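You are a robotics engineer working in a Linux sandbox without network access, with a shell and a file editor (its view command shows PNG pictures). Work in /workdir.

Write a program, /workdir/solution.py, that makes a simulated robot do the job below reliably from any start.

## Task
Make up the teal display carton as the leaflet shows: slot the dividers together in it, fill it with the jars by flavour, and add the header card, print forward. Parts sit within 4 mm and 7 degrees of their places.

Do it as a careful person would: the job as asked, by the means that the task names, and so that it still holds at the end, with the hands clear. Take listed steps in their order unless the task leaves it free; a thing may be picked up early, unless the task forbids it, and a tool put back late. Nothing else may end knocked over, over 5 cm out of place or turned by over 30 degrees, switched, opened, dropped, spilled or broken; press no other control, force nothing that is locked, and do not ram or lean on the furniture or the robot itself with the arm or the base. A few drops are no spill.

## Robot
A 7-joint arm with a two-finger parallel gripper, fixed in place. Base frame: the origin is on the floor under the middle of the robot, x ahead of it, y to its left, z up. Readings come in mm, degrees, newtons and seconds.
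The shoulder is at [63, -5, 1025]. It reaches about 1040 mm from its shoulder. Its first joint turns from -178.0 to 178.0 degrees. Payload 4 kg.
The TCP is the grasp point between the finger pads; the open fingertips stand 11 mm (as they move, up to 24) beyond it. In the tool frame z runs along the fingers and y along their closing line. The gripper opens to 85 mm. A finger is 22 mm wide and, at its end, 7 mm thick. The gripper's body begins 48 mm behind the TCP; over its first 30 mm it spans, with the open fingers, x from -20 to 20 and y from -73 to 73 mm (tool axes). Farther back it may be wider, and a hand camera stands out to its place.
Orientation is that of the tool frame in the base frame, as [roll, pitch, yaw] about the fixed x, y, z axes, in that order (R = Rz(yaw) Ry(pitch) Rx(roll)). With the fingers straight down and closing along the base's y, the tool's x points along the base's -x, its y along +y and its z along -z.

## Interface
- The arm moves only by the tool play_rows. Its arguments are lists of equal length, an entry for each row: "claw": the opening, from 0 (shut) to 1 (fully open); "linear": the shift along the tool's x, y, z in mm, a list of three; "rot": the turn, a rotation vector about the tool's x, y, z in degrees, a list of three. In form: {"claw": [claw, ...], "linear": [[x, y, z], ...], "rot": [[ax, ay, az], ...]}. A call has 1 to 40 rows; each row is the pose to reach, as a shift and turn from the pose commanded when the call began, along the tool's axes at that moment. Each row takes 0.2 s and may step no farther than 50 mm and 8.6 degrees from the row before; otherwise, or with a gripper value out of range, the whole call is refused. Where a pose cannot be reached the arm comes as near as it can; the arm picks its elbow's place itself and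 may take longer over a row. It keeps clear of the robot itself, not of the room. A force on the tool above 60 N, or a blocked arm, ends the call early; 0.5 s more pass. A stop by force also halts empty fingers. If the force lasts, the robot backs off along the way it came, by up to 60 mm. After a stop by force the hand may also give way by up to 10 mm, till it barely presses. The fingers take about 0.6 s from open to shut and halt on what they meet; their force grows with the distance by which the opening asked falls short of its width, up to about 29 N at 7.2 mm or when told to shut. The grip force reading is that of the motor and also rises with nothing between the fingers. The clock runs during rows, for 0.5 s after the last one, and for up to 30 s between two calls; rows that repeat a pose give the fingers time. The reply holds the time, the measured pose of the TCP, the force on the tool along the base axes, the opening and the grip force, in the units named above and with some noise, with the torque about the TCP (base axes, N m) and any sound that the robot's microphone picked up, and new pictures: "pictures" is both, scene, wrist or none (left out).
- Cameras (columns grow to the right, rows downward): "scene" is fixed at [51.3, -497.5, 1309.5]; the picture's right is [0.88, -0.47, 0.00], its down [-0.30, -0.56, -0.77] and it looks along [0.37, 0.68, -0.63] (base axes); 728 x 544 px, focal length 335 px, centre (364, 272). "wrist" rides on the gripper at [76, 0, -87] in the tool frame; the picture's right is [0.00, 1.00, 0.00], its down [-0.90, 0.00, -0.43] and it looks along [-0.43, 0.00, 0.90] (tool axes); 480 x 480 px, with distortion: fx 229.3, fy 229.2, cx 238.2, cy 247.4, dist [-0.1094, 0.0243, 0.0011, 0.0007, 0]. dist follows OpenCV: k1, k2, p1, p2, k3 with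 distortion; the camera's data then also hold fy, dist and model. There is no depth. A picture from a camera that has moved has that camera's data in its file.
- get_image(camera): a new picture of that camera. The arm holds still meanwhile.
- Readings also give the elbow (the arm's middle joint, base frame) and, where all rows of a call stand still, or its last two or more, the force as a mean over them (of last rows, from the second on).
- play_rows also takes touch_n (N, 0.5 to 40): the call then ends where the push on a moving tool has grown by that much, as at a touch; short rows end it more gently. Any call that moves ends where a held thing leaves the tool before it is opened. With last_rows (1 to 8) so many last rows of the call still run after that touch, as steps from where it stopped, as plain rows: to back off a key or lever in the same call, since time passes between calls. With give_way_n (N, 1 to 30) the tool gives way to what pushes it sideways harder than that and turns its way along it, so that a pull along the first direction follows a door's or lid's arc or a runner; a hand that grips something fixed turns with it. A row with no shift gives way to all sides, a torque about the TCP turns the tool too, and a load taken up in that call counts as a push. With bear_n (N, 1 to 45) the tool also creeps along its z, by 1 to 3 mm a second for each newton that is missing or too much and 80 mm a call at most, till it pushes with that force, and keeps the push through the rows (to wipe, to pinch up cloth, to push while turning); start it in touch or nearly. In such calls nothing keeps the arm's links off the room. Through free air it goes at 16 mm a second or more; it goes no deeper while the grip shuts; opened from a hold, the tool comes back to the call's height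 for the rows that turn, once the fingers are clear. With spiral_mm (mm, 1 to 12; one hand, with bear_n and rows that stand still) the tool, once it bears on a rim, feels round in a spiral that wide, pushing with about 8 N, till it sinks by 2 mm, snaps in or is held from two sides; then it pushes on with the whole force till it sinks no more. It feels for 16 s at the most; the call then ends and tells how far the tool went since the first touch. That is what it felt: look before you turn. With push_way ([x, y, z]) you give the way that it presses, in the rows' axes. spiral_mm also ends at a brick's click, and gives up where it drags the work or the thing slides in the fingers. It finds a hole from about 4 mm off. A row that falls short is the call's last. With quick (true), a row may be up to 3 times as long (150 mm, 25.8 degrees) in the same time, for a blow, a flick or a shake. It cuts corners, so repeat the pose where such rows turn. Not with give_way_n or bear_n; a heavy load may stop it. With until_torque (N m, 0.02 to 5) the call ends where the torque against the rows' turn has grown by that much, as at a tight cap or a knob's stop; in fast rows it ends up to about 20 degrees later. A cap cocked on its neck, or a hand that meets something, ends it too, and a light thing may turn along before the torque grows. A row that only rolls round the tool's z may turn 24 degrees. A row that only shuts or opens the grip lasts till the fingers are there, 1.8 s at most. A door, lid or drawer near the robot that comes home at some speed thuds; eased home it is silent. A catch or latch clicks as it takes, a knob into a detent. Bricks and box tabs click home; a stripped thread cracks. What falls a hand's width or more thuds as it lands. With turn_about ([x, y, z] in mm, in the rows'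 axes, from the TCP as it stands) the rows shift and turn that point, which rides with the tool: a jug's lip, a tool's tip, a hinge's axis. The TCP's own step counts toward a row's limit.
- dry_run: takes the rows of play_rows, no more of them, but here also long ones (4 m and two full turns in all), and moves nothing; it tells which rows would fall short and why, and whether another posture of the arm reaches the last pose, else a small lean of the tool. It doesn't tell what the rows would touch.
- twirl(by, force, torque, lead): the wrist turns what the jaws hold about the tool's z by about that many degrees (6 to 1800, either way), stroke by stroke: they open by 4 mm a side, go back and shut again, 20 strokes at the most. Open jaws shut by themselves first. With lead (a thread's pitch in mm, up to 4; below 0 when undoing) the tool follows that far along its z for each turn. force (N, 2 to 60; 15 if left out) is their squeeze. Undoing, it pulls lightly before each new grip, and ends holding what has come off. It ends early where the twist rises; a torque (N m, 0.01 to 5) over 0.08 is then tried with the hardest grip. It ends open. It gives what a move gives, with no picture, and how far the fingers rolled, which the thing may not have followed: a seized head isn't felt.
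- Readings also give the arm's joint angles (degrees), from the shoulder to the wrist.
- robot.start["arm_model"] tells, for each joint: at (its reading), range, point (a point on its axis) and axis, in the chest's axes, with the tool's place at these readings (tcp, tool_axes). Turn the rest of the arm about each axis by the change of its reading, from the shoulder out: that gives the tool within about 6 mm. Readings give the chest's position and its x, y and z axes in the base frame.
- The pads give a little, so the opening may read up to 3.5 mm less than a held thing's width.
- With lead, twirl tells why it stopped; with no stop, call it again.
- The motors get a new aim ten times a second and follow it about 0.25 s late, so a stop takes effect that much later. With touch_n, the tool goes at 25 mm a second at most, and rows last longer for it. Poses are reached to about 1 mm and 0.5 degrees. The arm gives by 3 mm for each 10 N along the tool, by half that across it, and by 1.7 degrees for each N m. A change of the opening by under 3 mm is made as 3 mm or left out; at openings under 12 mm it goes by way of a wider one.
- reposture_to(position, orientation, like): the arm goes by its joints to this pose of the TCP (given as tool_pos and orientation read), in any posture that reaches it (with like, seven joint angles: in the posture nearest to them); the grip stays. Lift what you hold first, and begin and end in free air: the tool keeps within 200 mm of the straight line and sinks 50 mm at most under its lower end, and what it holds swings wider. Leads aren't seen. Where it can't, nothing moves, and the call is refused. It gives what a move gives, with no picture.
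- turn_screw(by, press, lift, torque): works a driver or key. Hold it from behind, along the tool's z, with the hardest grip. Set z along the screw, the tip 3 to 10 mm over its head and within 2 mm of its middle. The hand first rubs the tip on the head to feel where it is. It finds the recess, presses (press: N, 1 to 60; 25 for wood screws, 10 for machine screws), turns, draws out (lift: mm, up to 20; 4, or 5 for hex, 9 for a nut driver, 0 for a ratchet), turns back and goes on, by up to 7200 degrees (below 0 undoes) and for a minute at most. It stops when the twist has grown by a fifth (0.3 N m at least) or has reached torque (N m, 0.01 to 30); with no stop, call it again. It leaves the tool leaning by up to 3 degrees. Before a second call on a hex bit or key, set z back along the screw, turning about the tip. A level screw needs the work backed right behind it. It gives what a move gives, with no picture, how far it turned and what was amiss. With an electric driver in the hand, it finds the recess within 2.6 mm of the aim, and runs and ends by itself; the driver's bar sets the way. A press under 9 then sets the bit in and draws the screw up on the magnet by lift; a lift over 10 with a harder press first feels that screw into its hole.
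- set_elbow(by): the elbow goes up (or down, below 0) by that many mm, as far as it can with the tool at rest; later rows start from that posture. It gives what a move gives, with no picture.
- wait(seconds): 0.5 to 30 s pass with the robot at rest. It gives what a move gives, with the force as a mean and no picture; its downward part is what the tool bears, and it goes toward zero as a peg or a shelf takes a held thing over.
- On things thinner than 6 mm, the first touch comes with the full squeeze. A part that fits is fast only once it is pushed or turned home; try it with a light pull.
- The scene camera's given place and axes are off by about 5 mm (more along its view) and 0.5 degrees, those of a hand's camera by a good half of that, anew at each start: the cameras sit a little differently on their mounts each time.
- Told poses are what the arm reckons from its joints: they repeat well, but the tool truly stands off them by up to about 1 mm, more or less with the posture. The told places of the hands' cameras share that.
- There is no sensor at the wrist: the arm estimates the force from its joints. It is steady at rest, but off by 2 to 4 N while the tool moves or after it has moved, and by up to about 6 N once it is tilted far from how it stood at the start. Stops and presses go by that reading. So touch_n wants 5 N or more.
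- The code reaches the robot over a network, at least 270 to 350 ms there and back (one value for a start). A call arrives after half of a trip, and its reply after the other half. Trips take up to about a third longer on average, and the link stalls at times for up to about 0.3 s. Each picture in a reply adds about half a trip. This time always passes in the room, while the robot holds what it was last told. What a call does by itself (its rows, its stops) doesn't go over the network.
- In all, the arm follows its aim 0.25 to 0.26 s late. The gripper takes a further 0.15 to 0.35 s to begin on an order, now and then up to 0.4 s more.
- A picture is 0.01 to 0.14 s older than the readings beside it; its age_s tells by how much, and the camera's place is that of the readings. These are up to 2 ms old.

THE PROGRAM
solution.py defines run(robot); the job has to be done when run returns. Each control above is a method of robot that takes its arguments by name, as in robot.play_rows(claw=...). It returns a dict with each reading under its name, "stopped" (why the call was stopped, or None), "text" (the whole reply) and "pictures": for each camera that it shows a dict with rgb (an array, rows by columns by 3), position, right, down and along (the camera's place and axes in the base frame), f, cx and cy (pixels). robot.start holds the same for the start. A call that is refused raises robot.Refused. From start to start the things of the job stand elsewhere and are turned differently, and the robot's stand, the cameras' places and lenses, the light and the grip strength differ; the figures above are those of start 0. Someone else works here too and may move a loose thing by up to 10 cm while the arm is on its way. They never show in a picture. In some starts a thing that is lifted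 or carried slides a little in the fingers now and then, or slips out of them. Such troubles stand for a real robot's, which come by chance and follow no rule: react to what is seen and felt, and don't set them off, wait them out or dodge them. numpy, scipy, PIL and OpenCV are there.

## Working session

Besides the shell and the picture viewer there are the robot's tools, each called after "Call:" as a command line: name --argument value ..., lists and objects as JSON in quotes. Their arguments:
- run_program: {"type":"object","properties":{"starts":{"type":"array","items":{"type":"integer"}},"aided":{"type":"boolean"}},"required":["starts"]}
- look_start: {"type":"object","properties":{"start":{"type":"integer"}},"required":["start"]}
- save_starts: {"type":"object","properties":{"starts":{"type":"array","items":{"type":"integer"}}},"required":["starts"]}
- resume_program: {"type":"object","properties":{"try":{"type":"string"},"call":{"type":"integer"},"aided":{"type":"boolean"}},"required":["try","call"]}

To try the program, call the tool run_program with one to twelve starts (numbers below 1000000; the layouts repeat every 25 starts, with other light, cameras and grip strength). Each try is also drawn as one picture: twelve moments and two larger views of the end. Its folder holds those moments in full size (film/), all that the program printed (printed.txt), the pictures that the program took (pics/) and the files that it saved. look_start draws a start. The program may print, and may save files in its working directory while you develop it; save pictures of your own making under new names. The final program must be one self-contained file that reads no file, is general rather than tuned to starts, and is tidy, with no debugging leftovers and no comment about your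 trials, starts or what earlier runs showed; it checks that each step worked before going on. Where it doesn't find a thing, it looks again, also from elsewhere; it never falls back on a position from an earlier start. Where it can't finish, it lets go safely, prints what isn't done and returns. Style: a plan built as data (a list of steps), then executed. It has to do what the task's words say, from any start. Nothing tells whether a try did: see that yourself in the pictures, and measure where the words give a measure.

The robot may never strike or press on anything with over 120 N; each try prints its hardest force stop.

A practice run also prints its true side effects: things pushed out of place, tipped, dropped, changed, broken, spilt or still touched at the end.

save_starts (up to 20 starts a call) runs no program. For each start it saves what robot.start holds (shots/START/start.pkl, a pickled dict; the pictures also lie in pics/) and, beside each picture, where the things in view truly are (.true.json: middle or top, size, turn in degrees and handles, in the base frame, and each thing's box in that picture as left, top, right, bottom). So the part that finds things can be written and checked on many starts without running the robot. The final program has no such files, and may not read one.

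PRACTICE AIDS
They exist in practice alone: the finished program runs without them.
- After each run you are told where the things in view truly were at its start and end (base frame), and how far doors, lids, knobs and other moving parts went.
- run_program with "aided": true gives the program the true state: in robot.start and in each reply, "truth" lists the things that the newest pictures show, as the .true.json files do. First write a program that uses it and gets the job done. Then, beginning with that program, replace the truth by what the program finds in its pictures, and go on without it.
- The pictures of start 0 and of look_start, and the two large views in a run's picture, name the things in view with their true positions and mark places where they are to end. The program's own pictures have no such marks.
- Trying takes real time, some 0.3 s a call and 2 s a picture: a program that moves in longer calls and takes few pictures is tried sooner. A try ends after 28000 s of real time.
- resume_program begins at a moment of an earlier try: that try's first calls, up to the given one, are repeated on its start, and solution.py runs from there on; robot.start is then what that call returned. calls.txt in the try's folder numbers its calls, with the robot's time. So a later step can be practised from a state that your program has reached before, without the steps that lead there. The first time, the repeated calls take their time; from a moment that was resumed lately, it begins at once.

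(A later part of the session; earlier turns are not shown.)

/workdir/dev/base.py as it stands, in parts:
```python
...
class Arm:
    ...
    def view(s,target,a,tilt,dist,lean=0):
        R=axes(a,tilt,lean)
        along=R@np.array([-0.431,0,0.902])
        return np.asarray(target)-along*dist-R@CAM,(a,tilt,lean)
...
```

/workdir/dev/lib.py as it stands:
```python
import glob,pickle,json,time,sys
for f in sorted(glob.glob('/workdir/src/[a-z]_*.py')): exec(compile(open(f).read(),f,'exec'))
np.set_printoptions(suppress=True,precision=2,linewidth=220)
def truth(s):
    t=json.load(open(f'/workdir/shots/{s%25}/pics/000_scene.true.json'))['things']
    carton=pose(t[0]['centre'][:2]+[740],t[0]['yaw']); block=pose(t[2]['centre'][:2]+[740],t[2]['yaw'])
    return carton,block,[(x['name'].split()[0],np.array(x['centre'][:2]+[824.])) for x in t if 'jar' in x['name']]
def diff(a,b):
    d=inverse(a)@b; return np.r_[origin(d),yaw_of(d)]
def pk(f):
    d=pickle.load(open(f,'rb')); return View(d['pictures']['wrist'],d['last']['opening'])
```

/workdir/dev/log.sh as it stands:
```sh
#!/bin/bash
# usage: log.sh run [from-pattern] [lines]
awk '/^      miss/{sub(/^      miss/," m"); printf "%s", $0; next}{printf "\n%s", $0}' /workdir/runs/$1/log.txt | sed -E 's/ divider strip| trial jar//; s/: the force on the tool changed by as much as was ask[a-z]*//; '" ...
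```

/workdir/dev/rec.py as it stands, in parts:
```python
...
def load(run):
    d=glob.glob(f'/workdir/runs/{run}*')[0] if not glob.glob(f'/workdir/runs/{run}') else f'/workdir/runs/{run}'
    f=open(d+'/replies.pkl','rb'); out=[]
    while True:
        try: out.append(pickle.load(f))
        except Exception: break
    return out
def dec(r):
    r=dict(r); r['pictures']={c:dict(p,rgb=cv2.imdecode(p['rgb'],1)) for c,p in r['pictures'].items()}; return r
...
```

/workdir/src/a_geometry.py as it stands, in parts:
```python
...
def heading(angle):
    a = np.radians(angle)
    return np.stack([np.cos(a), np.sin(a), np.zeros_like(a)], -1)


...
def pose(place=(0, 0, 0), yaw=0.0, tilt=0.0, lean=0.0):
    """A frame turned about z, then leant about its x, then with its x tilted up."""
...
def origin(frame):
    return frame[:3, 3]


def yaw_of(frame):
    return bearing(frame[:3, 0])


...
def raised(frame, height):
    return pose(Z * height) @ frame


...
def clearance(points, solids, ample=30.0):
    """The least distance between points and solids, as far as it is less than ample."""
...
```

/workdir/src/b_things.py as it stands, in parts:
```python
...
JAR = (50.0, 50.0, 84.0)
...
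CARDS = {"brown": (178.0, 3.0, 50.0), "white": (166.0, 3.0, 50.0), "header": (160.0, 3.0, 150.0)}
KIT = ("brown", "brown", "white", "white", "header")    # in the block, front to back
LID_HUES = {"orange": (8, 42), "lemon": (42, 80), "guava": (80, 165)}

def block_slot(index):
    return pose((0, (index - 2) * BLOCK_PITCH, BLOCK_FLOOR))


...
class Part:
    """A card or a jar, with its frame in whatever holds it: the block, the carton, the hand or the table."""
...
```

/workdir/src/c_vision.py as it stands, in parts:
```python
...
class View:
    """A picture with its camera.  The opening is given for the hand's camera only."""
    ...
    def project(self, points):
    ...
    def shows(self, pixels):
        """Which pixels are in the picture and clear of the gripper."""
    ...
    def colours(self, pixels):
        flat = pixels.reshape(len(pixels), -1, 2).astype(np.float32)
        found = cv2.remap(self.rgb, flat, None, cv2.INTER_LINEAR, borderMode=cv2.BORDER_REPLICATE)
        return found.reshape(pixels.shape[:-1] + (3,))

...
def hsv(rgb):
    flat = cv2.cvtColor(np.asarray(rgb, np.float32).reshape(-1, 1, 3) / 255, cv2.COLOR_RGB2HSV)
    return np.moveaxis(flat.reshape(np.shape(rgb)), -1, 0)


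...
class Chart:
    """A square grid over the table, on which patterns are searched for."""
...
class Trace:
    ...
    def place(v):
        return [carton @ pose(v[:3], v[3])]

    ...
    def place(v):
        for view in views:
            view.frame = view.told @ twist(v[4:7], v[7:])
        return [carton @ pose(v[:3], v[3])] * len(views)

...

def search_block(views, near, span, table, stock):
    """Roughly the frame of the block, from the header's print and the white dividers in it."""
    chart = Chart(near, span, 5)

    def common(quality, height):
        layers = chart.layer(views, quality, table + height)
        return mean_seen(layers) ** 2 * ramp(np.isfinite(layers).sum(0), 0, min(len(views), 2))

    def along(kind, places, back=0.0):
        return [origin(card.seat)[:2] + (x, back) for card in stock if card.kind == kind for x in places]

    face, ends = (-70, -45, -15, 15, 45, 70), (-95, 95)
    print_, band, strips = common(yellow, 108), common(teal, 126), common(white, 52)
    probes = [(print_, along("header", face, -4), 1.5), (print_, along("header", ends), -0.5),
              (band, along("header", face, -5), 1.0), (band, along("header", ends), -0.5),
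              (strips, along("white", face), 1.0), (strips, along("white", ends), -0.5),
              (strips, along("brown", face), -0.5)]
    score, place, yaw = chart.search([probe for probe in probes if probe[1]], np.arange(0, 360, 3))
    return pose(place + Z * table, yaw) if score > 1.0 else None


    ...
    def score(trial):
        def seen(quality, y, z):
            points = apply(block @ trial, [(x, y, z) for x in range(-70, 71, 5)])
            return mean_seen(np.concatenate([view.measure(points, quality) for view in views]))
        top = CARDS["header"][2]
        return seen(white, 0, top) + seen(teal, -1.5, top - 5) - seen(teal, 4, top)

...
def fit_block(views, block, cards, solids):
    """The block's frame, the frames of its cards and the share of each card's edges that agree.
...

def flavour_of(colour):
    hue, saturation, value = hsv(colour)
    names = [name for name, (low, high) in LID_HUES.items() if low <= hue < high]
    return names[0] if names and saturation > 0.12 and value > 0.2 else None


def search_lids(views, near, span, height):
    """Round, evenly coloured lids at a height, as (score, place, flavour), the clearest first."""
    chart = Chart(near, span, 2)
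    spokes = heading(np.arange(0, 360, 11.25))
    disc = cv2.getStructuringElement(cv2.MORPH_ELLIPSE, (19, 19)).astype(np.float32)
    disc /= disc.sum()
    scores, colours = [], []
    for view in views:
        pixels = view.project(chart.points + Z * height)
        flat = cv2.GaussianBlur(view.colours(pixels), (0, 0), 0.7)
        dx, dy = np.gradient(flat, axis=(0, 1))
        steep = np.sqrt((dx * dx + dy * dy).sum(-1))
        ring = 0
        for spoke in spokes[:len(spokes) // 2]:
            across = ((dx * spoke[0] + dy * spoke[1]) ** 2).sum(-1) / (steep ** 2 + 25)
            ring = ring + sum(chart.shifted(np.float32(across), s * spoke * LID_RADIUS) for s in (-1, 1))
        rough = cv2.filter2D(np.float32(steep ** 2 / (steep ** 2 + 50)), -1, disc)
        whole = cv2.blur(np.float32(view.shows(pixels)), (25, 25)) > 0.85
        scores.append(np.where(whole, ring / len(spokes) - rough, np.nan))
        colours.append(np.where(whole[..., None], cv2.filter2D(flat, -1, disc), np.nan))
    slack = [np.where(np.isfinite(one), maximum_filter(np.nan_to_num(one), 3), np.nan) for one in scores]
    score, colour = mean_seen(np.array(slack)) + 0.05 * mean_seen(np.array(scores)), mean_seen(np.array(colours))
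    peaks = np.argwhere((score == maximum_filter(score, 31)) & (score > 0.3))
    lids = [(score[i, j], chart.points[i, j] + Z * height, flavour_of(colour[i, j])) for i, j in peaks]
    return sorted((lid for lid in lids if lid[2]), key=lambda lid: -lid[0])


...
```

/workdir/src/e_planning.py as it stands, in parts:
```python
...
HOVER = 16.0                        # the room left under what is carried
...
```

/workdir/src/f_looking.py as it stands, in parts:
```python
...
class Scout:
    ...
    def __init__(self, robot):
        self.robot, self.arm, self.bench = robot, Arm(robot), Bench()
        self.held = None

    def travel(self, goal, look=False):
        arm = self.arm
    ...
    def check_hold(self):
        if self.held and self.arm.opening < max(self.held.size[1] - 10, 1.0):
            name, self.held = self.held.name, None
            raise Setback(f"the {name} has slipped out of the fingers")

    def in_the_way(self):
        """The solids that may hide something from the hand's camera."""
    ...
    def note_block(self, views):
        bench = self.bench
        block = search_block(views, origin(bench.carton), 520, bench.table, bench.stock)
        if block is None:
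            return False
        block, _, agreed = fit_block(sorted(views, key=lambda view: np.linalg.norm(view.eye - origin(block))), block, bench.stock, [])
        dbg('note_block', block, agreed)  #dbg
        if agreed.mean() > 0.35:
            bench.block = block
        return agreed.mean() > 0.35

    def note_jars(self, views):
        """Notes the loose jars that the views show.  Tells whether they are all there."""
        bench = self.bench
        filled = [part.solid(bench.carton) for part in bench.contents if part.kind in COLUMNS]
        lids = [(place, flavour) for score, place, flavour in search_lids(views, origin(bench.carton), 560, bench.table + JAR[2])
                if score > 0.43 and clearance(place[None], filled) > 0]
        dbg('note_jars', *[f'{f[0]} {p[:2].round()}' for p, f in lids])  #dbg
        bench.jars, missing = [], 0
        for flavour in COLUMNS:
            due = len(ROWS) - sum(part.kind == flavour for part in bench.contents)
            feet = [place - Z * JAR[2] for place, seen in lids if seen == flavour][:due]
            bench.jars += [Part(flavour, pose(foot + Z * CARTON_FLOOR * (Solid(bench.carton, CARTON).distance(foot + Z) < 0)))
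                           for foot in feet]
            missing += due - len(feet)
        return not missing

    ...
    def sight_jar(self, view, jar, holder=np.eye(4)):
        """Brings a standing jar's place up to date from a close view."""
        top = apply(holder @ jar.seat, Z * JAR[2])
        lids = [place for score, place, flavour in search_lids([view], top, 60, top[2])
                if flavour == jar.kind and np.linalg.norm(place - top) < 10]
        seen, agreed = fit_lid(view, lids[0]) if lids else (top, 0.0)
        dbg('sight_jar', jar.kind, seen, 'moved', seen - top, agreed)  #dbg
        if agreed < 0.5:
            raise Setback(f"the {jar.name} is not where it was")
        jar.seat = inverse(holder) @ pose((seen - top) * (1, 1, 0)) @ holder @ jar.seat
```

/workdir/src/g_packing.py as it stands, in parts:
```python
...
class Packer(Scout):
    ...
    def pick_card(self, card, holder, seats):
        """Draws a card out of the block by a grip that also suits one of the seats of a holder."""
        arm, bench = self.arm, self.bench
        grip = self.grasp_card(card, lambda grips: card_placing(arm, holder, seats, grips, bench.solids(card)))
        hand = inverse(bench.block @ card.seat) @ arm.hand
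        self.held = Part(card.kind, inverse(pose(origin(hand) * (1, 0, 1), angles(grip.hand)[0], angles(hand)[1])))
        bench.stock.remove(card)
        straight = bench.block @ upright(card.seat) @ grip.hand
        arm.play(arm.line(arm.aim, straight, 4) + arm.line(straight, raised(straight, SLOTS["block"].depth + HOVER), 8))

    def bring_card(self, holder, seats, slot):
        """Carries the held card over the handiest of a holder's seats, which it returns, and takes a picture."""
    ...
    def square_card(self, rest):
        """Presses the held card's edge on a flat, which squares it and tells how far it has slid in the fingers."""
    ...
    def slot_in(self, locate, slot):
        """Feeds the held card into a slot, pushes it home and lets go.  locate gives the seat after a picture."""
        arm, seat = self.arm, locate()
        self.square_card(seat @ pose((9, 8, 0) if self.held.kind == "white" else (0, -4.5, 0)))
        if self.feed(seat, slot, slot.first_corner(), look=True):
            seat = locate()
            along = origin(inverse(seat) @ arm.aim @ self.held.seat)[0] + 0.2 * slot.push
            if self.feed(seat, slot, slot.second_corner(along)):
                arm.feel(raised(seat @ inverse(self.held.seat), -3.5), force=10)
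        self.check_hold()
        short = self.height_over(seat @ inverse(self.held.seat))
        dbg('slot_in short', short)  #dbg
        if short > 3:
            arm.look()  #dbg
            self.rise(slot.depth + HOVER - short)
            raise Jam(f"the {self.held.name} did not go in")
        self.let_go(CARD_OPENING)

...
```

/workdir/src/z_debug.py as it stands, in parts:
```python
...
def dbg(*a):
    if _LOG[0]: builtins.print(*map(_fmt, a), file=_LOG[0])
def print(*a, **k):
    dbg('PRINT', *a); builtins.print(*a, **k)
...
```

```bash
cd /workdir && dev/log.sh 013_start4 "===== find the carton" 40; grep -h "squared\|slot_in short\|=====.*\(slot\|header\)" runs/013_start{0,1,3}/log.txt | tr '\n' ' '
```

```text
===== find the carton
  #2 get_image P
  #3 repos 0  t9 [445.2 -107.9 1090.4] F [2.8 0.9 0.4] op 85.30  
  #4 play_ 9 P t12 [465.9 -114.3 1090.4] F [1 2.4 -1.4] op 0.00   m [-0.05 -0.34 0.53] [-0.16 0.1 0.06]
find_carton <612.5 -156.1 743.1|47.3 -0.0 0.0> 0.64
  #5 play_ 13 P t16 [552.4 -239 925.8] F [-0.5 2.4 -1.4] op 0.00   m [-0.08 0.08 -0.88] [-0.01 -0.06 0.16]
  #6 play_ 8 P t19 [598.3 -175.6 961.2] F [-0.6 -0.1 -0.4] op 0.00   m [0.13 -0.09 0.58] [0 -0.16 -0.12]
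  #7 play_ 13 P t23 [578.5 -146.4 958.3] F [-2 0.6 1.1] op 0.00   m [0.19 -0.11 -0.25] [-0.2 0.14 -0.02]
  #8 play_ 13 P t26 [611.2 -131.9 960.4] F [-1.1 0.4 0] op 0.00   m [-0.04 0.25 -0.23] [-0.1 0.04 0.08]
  #9 play_ 8 P t29 [605.4 -53.5 927] F [-0.6 0 -0.4] op 0.00   m [0.05 0.24 0.42] [0.04 0.04 0.07]
calibrated [-1.12 1.6 1.36] [0.01 0.06 0.61] <613.3 -154.7 739.3|136.7 -0.0 0.0> 0.63 [0.82 0.92 0.95 0.93 0.89 0.94]
===== find the cards and the jars
  #10 set_e 0  t32 [605.3 -53.7 927] F [-0.9 0.9 0.2] op 0.00  
  #11 play_ 13 P t36 [449.5 -108.5 1089.4] F [1.3 2.5 -1.8] op 0.00   m [-0.09 0.36 0.18] [0.01 0.1 0.01]
find_carton <613.4 -154.7 739.3|136.7 -0.0 0.0> 0.80
  #12 play_ 9 P t39 [451.5 100.5 1089.2] F [1.9 0.8 -0.2] op 0.00   m [-0.4 0.06 0.15] [-0.21 0.1 -0.15]
  #13 play_ 11 P t42 [382.6 -121.2 1089.8] F [2 -0.2 -0.4] op 0.00   m [0.04 0.18 0.49] [0.08 0.1 -0.18]
note_block <795.9 -30.4 739.3|-128.8 -0.0 0.0> [0.58 0.79 0.63 0.63 0.29]
note_jars l [ 397. -231.] g [ 343. -175.] l [535.  27.] l [501. -63.] g [ 399. -103.] o [ 437. -301.] g [609.  85.] l [ 539. -385.] o [681. 127.]
  #14 play_ 9 P t48 [380.6 -246.4 1088.8] F [-0.8 3.1 -0.1] op 0.00   m [-0.52 0.56 -0.25] [0.27 -0.1 0.09]
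note_jars l [ 397. -231.] g [ 343. -175.] l [535.  27.] o [501. -63.] g [ 399. -103.] l [ 437. -301.] g [609.  87.] l [ 539. -383.] o [681. 127.]
  #15 play_ 11 P t52 [429.4 61.6 1089.4] F [0 -1.2 -1] op 0.00   m [-0.09 0.52 0.12] [-0.02 0 -0.08]
note_jars l [535.  27.] l [501. -63.] g [ 399. -101.] l [ 397. -231.] l [ 437. -301.] g [609.  85.] g [ 341. -177.] l [ 539. -383.] o [681. 127.]
  #16 play_ 8 P t56 [574.3 21.2 1089.3] F [-1.2 2.3 -1.7] op 0.00   m [0.09 -0.23 -0.09] [0.21 0 0.01]
note_jars l [535.  27.] l [501. -63.] g [ 399. -101.] l [ 397. -231.] l [ 437. -301.] g [609.  85.] g [ 341. -177.] l [ 539. -383.] o [681. 127.]
  #17 play_ 11 P t61 [507.6 -254.8 1089.1] F [0.4 3.4 1] op 0.00   m [0.23 -0.28 -0.41] [0.07 -0.2 0.09]
note_jars l [535.  27.] l [501. -63.] g [ 399. -101.] l [ 397. -231.] l [ 437. -301.] l [ 539. -383.] g [609.  85.] g [ 341. -177.] o [681. 127.]
  #18 play_ 9 P t66 [297.7 -289.4 1089.8] F [0.3 0.4 -0.7] op 0.00   m [-0.04 0.16 0.51] [0.12 -0.2 0.11]
note_jars l [535.  27.] l [501. -63.] l [ 397. -231.] l [ 437. -301.] l [ 539. -383.] g [ 341. -177.] g [609.  85.] g [ 399. -101.] o [681. 127.]
PRINT Could not find the cards and the jars: some jars are not in sight
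===== slot in the back brown divider squared 49.90 slot_in short -4.70 ===== slot in the front brown divider squared 49.70 slot_in short -2.30 ===== bring the header within reach ===== slot in the left white divider squared 50.00 slot_in short -4.00 ===== set the header aside to make room for the hand squared 15.93 slot_in short -0.20 ===== slot in the right white divider squared 49.60 slot_in short -3.60 ===== slot in the back brown divider squared 49.90 slot_in short -4.20 ===== slot in the front brown divider squared 49.80 slot_in short -4.30 ===== bring the header within reach ===== slot in the left white divider squared 50.00 slot_in short -4.30 ===== set the header aside to make room for the hand squared 16.15 slot_in short -3.90 ===== slot in the right white divider squared 50.00 slot_in short -3.80 ===== slot in the back brown divider squared 52.30 slot_in short -3.80 ===== slot in the front brown divider squared 49.90 slot_in short -1.00 ===== bring the header within reach ===== slot in the left white divider squared 50.10 slot_in short -3.10 ===== set the header aside to make room for the hand squared 16.09 slot_in short -3.70 ===== slot in the right white divider squared 63.90 slot_in short -3.30 ===== bring the header's slot within reach ===== add the header card, print forward squared 52.19 slot_in short -3.90 
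```

```bash
cd /workdir && python3 dev/rec.py 013_start4 3 1 11 12 13 14 15 16 && cat dev/replay.py && ls runs | tr '\n' ' '; grep -B12 "squared 63" runs/013_start3/log.txt | cut -c1-200
```

```text
from lib import *
import lib, rec
class Done(BaseException): pass
class Replay:
    class Refused(Exception): pass
    def __init__(s,run,stop=10**9):
        s.R=rec.load(run); s.start=rec.dec(s.R[0][2]); s.n=0; s.stop=stop
    def __getattr__(s,name):
        def call(**kw):
            if s.n>=s.stop or s.n+1>=len(s.R): raise Done
            s.n+=1
            if s.R[s.n][0]!=name: print('DIVERGED at',s.n,name,s.R[s.n][0]); raise Done
            return rec.dec(s.R[s.n][2])
        return call
def upto(run,n,own=True,log=False):
    """the Packer of the run's own program, just before call n+1"""
    d=(glob.glob(f'/workdir/runs/{run}') or glob.glob(f'/workdir/runs/{run}*'))[0]
    import types
    m=types.ModuleType('sol'); sys.modules['sol']=m
    exec(compile(open(d+'/solution.py' if own else '/workdir/solution.py').read(),'sol','exec'),m.__dict__)
    box=[]; old=m.Packer.__init__
    def init(s,r): box.append(s); old(s,r)
    m.Packer.__init__=init
    if log: m._LOG[0]=sys.stdout
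    try: m.run(Replay(run,n))
    except Done: pass
    return box[0]
def overlay(view,solids,box=None,sc=3,pts=()):
    x0,y0,x1,y1=box or (0,0,view.rgb.shape[1],view.rgb.shape[0])
    im=cv2.resize(view.rgb[y0:y1,x0:x1,::-1].astype(np.uint8),None,fx=sc,fy=sc,interpolation=cv2.INTER_CUBIC)
    def dot(P,c):
        for p in (view.project(P)-(x0,y0)+0.5)*sc-0.5:
            if 0<=p[0]<im.shape[1]-1 and 0<=p[1]<im.shape[0]-1: im[int(round(p[1])),int(round(p[0]))]=c
    for s in solids:
        w,d,h=s.size
        P=np.vstack([heading(np.arange(0,360,2.))*w/2+Z*z for z in (0,h)]) if s.rounding else box_points((-w/2,-d/2,0),(w/2,d/2,h),0.7)
        dot(apply(s.frame,P),(255,0,255))
    for P in pts: dot(P,(0,255,255))
    return im
def save(*ims,cols=9):
    h=max(t.shape[0] for t in ims); w=max(t.shape[1] for t in ims); cols=min(cols,len(ims)); M=np.zeros((h*-(-len(ims)//cols),w*cols,3),np.uint8)
    for k,t in enumerate(ims): M[k//cols*h:k//cols*h+t.shape[0],k%cols*w:k%cols*w+t.shape[1]]=t
    cv2.imwrite('/workdir/dev/m.png',M)
002_start1 004_start22 005_start15 006_start12 006_start5 006_start8 007_start15 008_start15 009_start15 010_start1 010_start15 010_start5 011_start1 011_start15 012_start1 012_start12 012_start15 012_start5 013_start0 013_start1 013_start15 013_start3 013_start4 013_start5 grasp white card 2.90
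  #75 play_ 5  t298 [706 31.1 825] F [-2.1 -0.8 -0.2] op 2.90 q [-13 64 -45 54 41 75 68]  
      TRUE white divider strip (706.0, 30.0, 802.0) -89.00 0
      miss [0.24 -0.11 -0.09] [-0.2 -0.1 0]
  #76 play_ 21 P t304 [668.5 -226.9 857.9] F [-0.5 -0.5 0.5] op 2.90 q [-30 59 -28 50 24 75 6]  
      TRUE white divider strip (667.0, -228.0, 821.0) 177.00 1
      miss [-0.48 -0.19 0] [-0 0 -0.21]
HELD white <668.7 -226.9 835.1|177.3 0.0 0.0>
sight_carton <674.3 -198.0 740.1|-92.5 -0.0 0.0> moved <-0.4 -0.1 0.0|-0.0 -0.0 0.0> 1.00
  #77 play_ 40 T t307 [659.8 -234.5 855.8] F [-0.5 0 2] op 2.90 q [-32 59 -29 52 26 75 6] stopped in row 11: the force on the tool changed by as much as was ask 
      TRUE white divider strip (658.0, -235.0, 819.0) 177.00 0
      miss [0.36 -0.57 69.9] [-0.2 0.4 -0.18]
squared 63.90
```

View /workdir/dev/m.png

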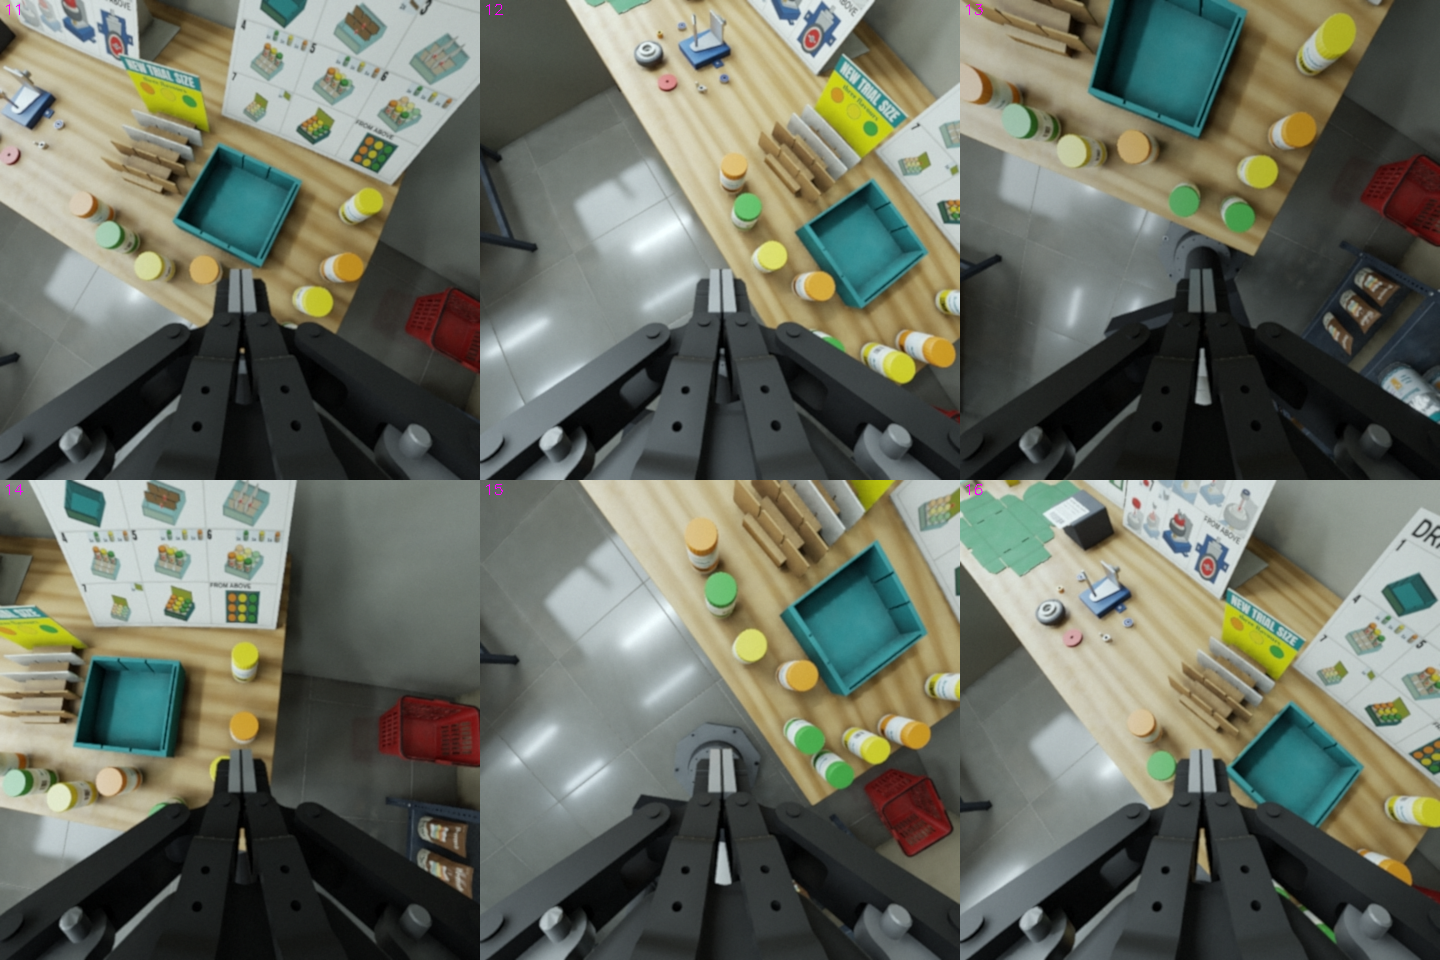

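```bash
cd /workdir && cat dev/lib.py dev/rec.py | head -70; cat > dev/hues.py <<'E'
from lib import *
import rec
for run in sorted(glob.glob('/workdir/runs/*')):
    name=run.split('/')[-1]
    if sys.argv[1:] and not any(name.startswith(a) for a in sys.argv[1:]): continue
    try: R=rec.load(name)
    except Exception as e: continue
    T={}
    for n,kw,r in R[:16]:
        t=r.get('truth') or []
        if isinstance(t,dict): t=t.get('things',[])
        for x in t:
            if 'jar' in x['name']: T[tuple(x['centre'])]=x['name'].split()[0]
    out={}
    for n,kw,r in R[3:16]:
        r=rec.dec(r)
        if 'wrist' in r['pictures'] and r.get('tool_pos',[0,0,0])[2]>1050:
            v=View(r['pictures']['wrist'],r['opening'])
            for c,k in T.items():
                P=np.array(c)+Z*42+heading(np.arange(0,360,30))*10
                px=v.project(P)
                if v.shows(px).all(): out.setdefault(k,[]).append(hsv(v.colours(px).mean(0)))
    print(name,*[f"{k} h {np.min(np.array(out[k])[:,0]):.0f}-{np.median(np.array(out[k])[:,0]):.0f}-{np.max(np.array(out[k])[:,0]):.0f} s {np.min(np.array(out[k])[:,1]):.2f} v {np.max(np.array(out[k])[:,2]):.2f} |" for k in ('orange','lemon','guava') if k in out])
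E
cd dev && python3 hues.py 004 006 012 013
```

```text
import glob,pickle,json,time,sys
for f in sorted(glob.glob('/workdir/src/[a-z]_*.py')): exec(compile(open(f).read(),f,'exec'))
np.set_printoptions(suppress=True,precision=2,linewidth=220)
def truth(s):
    t=json.load(open(f'/workdir/shots/{s%25}/pics/000_scene.true.json'))['things']
    carton=pose(t[0]['centre'][:2]+[740],t[0]['yaw']); block=pose(t[2]['centre'][:2]+[740],t[2]['yaw'])
    return carton,block,[(x['name'].split()[0],np.array(x['centre'][:2]+[824.])) for x in t if 'jar' in x['name']]
def diff(a,b):
    d=inverse(a)@b; return np.r_[origin(d),yaw_of(d)]
def pk(f):
    d=pickle.load(open(f,'rb')); return View(d['pictures']['wrist'],d['last']['opening'])
import pickle,cv2,numpy as np,sys,glob
def load(run):
    d=glob.glob(f'/workdir/runs/{run}*')[0] if not glob.glob(f'/workdir/runs/{run}') else f'/workdir/runs/{run}'
    f=open(d+'/replies.pkl','rb'); out=[]
    while True:
        try: out.append(pickle.load(f))
        except Exception: break
    return out
def dec(r):
    r=dict(r); r['pictures']={c:dict(p,rgb=cv2.imdecode(p['rgb'],1)) for c,p in r['pictures'].items()}; return r
if __name__=='__main__':
    # rec.py run cols scale n[@x0,y0,x1,y1] ...
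    R=load(sys.argv[1]); cols=int(sys.argv[2]); sc=float(sys.argv[3]); T=[]
    for a in sys.argv[4:]:
        if ':' in a: r,a=a.split(':'); R=load(r)
        n,*c=a.split('@'); im=list(dec(R[int(n)][2])['pictures'].values())[0]['rgb'][:,:,::-1]
        if c: x0,y0,x1,y1=map(int,c[0].split(',')); im=im[y0:y1,x0:x1]
        im=cv2.resize(im,None,fx=sc,fy=sc,interpolation=cv2.INTER_CUBIC if sc>1 else cv2.INTER_AREA); cv2.putText(im,n,(3,14),0,0.5,(255,0,255),1); T.append(im)
    h=max(t.shape[0] for t in T); w=max(t.shape[1] for t in T); M=np.zeros((h*-(-len(T)//cols),w*cols,3),np.uint8)
    for k,t in enumerate(T): M[k//cols*h:k//cols*h+t.shape[0],k%cols*w:k%cols*w+t.shape[1]]=t
    cv2.imwrite('/workdir/dev/m.png',M)
012_start1 orange h 31-36-38 s 0.32 v 0.84 | lemon h 54-55-56 s 0.38 v 0.87 | guava h 118-119-120 s 0.18 v 0.77 |
012_start12 orange h 28-39-40 s 0.12 v 1.00 | lemon h 52-55-57 s 0.14 v 1.00 | guava h 121-135-137 s 0.12 v 0.93 |
012_start15 orange h 30-36-38 s 0.28 v 0.88 | lemon h 49-54-55 s 0.27 v 0.88 | guava h 116-117-120 s 0.18 v 0.76 |
012_start5 orange h 34-35-37 s 0.64 v 0.92 | lemon h 58-58-59 s 0.60 v 0.87 | guava h 123-125-143 s 0.32 v 0.78 |
013_start0 orange h 32-37-39 s 0.30 v 1.00 | lemon h 51-53-55 s 0.22 v 0.98 | guava h 110-124-130 s 0.19 v 0.84 |
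013_start1 orange h 30-36-38 s 0.29 v 0.85 | lemon h 54-55-56 s 0.38 v 0.82 | guava h 118-119-121 s 0.19 v 0.73 |
013_start15 orange h 29-36-38 s 0.27 v 0.88 | lemon h 51-55-55 s 0.33 v 0.89 | guava h 115-117-119 s 0.18 v 0.76 |
013_start3 orange h 36-38-40 s 0.64 v 0.81 | lemon h 57-57-57 s 0.70 v 0.80 | guava h 116-117-120 s 0.31 v 0.71 |
013_start4 orange h 38-42-44 s 0.15 v 0.91 | lemon h 60-61-74 s 0.13 v 0.91 | guava h 122-126-143 s 0.17 v 0.86 |
013_start5 orange h 34-36-37 s 0.61 v 0.91 | lemon h 58-58-59 s 0.59 v 0.90 | guava h 124-124-142 s 0.31 v 0.81 |
```

```bash
cd /workdir && python3 - <<'E'
import re
def sub(f,a,b):
    s=open(f).read(); assert s.count(a)==1,(f,a,s.count(a)); open(f,'w').write(s.replace(a,b))
sub('src/g_packing.py','self.square_card(seat @ pose((9, 8, 0) if self.held.kind == "white" else (0, -4.5, 0)))',
 'self.square_card(raised(seat, slot.depth) @ pose((9, 8, 0) if self.held.kind == "white" else (0, -4.5, 0)))')
sub('src/b_things.py','LID_HUES = {"orange": (8, 42), "lemon": (42, 80), "guava": (80, 165)}','LID_HUES = {"orange": 38.0, "lemon": 57.0, "guava": 123.0}')
sub('src/c_vision.py','''def flavour_of(colour):
    hue, saturation, value = hsv(colour)
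    names = [name for name, (low, high) in LID_HUES.items() if low <= hue < high]
    return names[0] if names and saturation > 0.12 and value > 0.2 else None
''','''def flavour_of(hue):
    flavour = min(LID_HUES, key=lambda name: abs(LID_HUES[name] - hue))
    return flavour if abs(LID_HUES[flavour] - hue) < 30 else None


def colour_cast(hues):
    """By how much the light shifts the hues of the lids."""
    misses = np.subtract.outer(hues, list(LID_HUES.values()))
    return min(range(-10, 11), key=lambda cast: np.minimum(np.abs(misses - cast).min(1), 8).sum() + abs(cast) / 20)
''')
sub('src/c_vision.py','as (score, place, flavour), the clearest first."""','as (score, place, hue, saturation), the clearest first."""')
sub('src/c_vision.py','''    lids = [(score[i, j], chart.points[i, j] + Z * height, flavour_of(colour[i, j])) for i, j in peaks]
    return sorted((lid for lid in lids if lid[2]), key=lambda lid: -lid[0])
''','''    lids = [(score[i, j], chart.points[i, j] + Z * height, *hsv(colour[i, j])[:2]) for i, j in peaks if colour[i, j].max() > 50]
    return sorted(lids, key=lambda lid: -lid[0])
''')
sub('src/f_looking.py','''        lids = [(place, flavour) for score, place, flavour in search_lids(views, origin(bench.carton), 560, bench.table + JAR[2])
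                if score > 0.43 and clearance(place[None], filled) > 0]
''','''        lids = [(place, hue) for score, place, hue, saturation in search_lids(views, origin(bench.carton), 560, bench.table + JAR[2])
                if score > 0.43 and saturation > 0.12 and flavour_of(hue)]
        self.cast = colour_cast([hue for _, hue in lids]) if lids else self.cast
        lids = [(place, flavour_of(hue - self.cast)) for place, hue in lids if clearance(place[None], filled) > 0]
''')
sub('src/f_looking.py',"*[f'{f[0]} {p[:2].round()}' for p, f in lids])","self.cast, *[f'{str(f)[0]} {p[:2].round()}' for p, f in lids])")
sub('src/f_looking.py','''        self.held = None

    def travel''','''        self.held, self.cast = None, 0.0

    def travel''')
sub('src/f_looking.py','''        lids = [place for score, place, flavour in search_lids([view], top, 60, top[2])
                if flavour == jar.kind and np.linalg.norm(place - top) < 10]
''','''        lids = [place for _, place, hue, saturation in search_lids([view], top, 60, top[2])
                if np.linalg.norm(place - top) < 10 and (saturation < 0.4 or abs(hue - self.cast - LID_HUES[jar.kind]) < 14)]
''')
sub('src/f_looking.py','''        block = search_block(views, origin(bench.carton), 520, bench.table, bench.stock)
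        if block is None:
            return False
        block, _, agreed = fit_block(sorted(views, key=lambda view: np.linalg.norm(view.eye - origin(block))), block, bench.stock, [])
        dbg('note_block', block, agreed)  #dbg
        if agreed.mean() > 0.35:
            bench.block = block
        return agreed.mean() > 0.35
''','''        yaws = np.arange(0, 360, 3) if bench.block is None else yaw_of(bench.block) + np.arange(-60, 61, 3)
        guesses = [bench.block, search_block(views, origin(bench.carton), bench.table, bench.stock, yaws)]
        fits = [fit_block(sorted(views, key=lambda view: np.linalg.norm(view.eye - origin(guess))), guess, bench.stock, [])
                for guess in guesses if guess is not None]
        block, _, agreed = max(fits, key=lambda fit: fit[2].mean(), default=(None, None, np.zeros(1)))
        dbg('note_block', block, *[fit[2] for fit in fits])  #dbg
        if agreed.mean() > 0.35:
            bench.block = block
        return agreed.mean() > 0.35
''')
sub('src/c_vision.py','def search_block(views, near, span, table, stock):','def search_block(views, near, table, stock, yaws):')
sub('src/c_vision.py','''    chart = Chart(near, span, 5)

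    def common''','''    chart = Chart(near, 520, 5)

    def common''')
sub('src/c_vision.py','if probe[1]], np.arange(0, 360, 3))','if probe[1]], yaws)')
# provisional: a slipped card is looked for in its slot
sub('src/f_looking.py','''            name, self.held = self.held.name, None
''','''            name, self.held = self.held.name, None
            if self.taken_from.kind in CARDS:
                self.bench.stock = sorted(self.bench.stock + [self.taken_from], key=lambda card: (KIT.index(card.kind), card.seat[1, 3]))
''')
sub('src/g_packing.py','''        bench.stock.remove(card)
''','''        bench.stock.remove(card)
        self.taken_from = card
''')
sub('src/g_packing.py','''SLOTS["block"].depth + HOVER), 8))
''','''SLOTS["block"].depth + HOVER), 8))
        self.check_hold()
''')
E
python3 build.py; cat > dev/t5.py <<'E'
from lib import *
import rec
def views(run,ns):
    R=rec.load(run); return [View(rec.dec(R[n][2])['pictures']['wrist'],R[n][2]['opening']) for n in ns]
V=views('013_start1',[103,104,105,106,107])
c,b,j=truth(1)
stock=[Part('header',block_slot(0))]
old=Chart.search
def s(self,*a):
    r=old(self,*a); print('  score',r); return r
Chart.search=s
for k in (2,3,5):
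    print(search_block(V[:k],origin(c),740,stock,yaw_of(b)+np.arange(-60,61,3)), fit_block(V[:k],b,stock,[])[2])
print(origin(b),yaw_of(b))
E
cd dev; python3 t5.py; python3 rec.py 013_start1 3 1 103 104 107
```

```text
1472 lines
  score (np.float32(0.7984466), array([ 555., -283.,    0.]), np.float64(-205.0))
None [0.62]
  score (np.float32(0.7731487), array([ 565., -283.,    0.]), np.float64(-199.0))
None [0.65]
  score (np.float32(0.651397), array([ 550., -288.,    0.]), np.float64(-205.0))
None [0.65]
[768.  -7. 740.] -166.0
```

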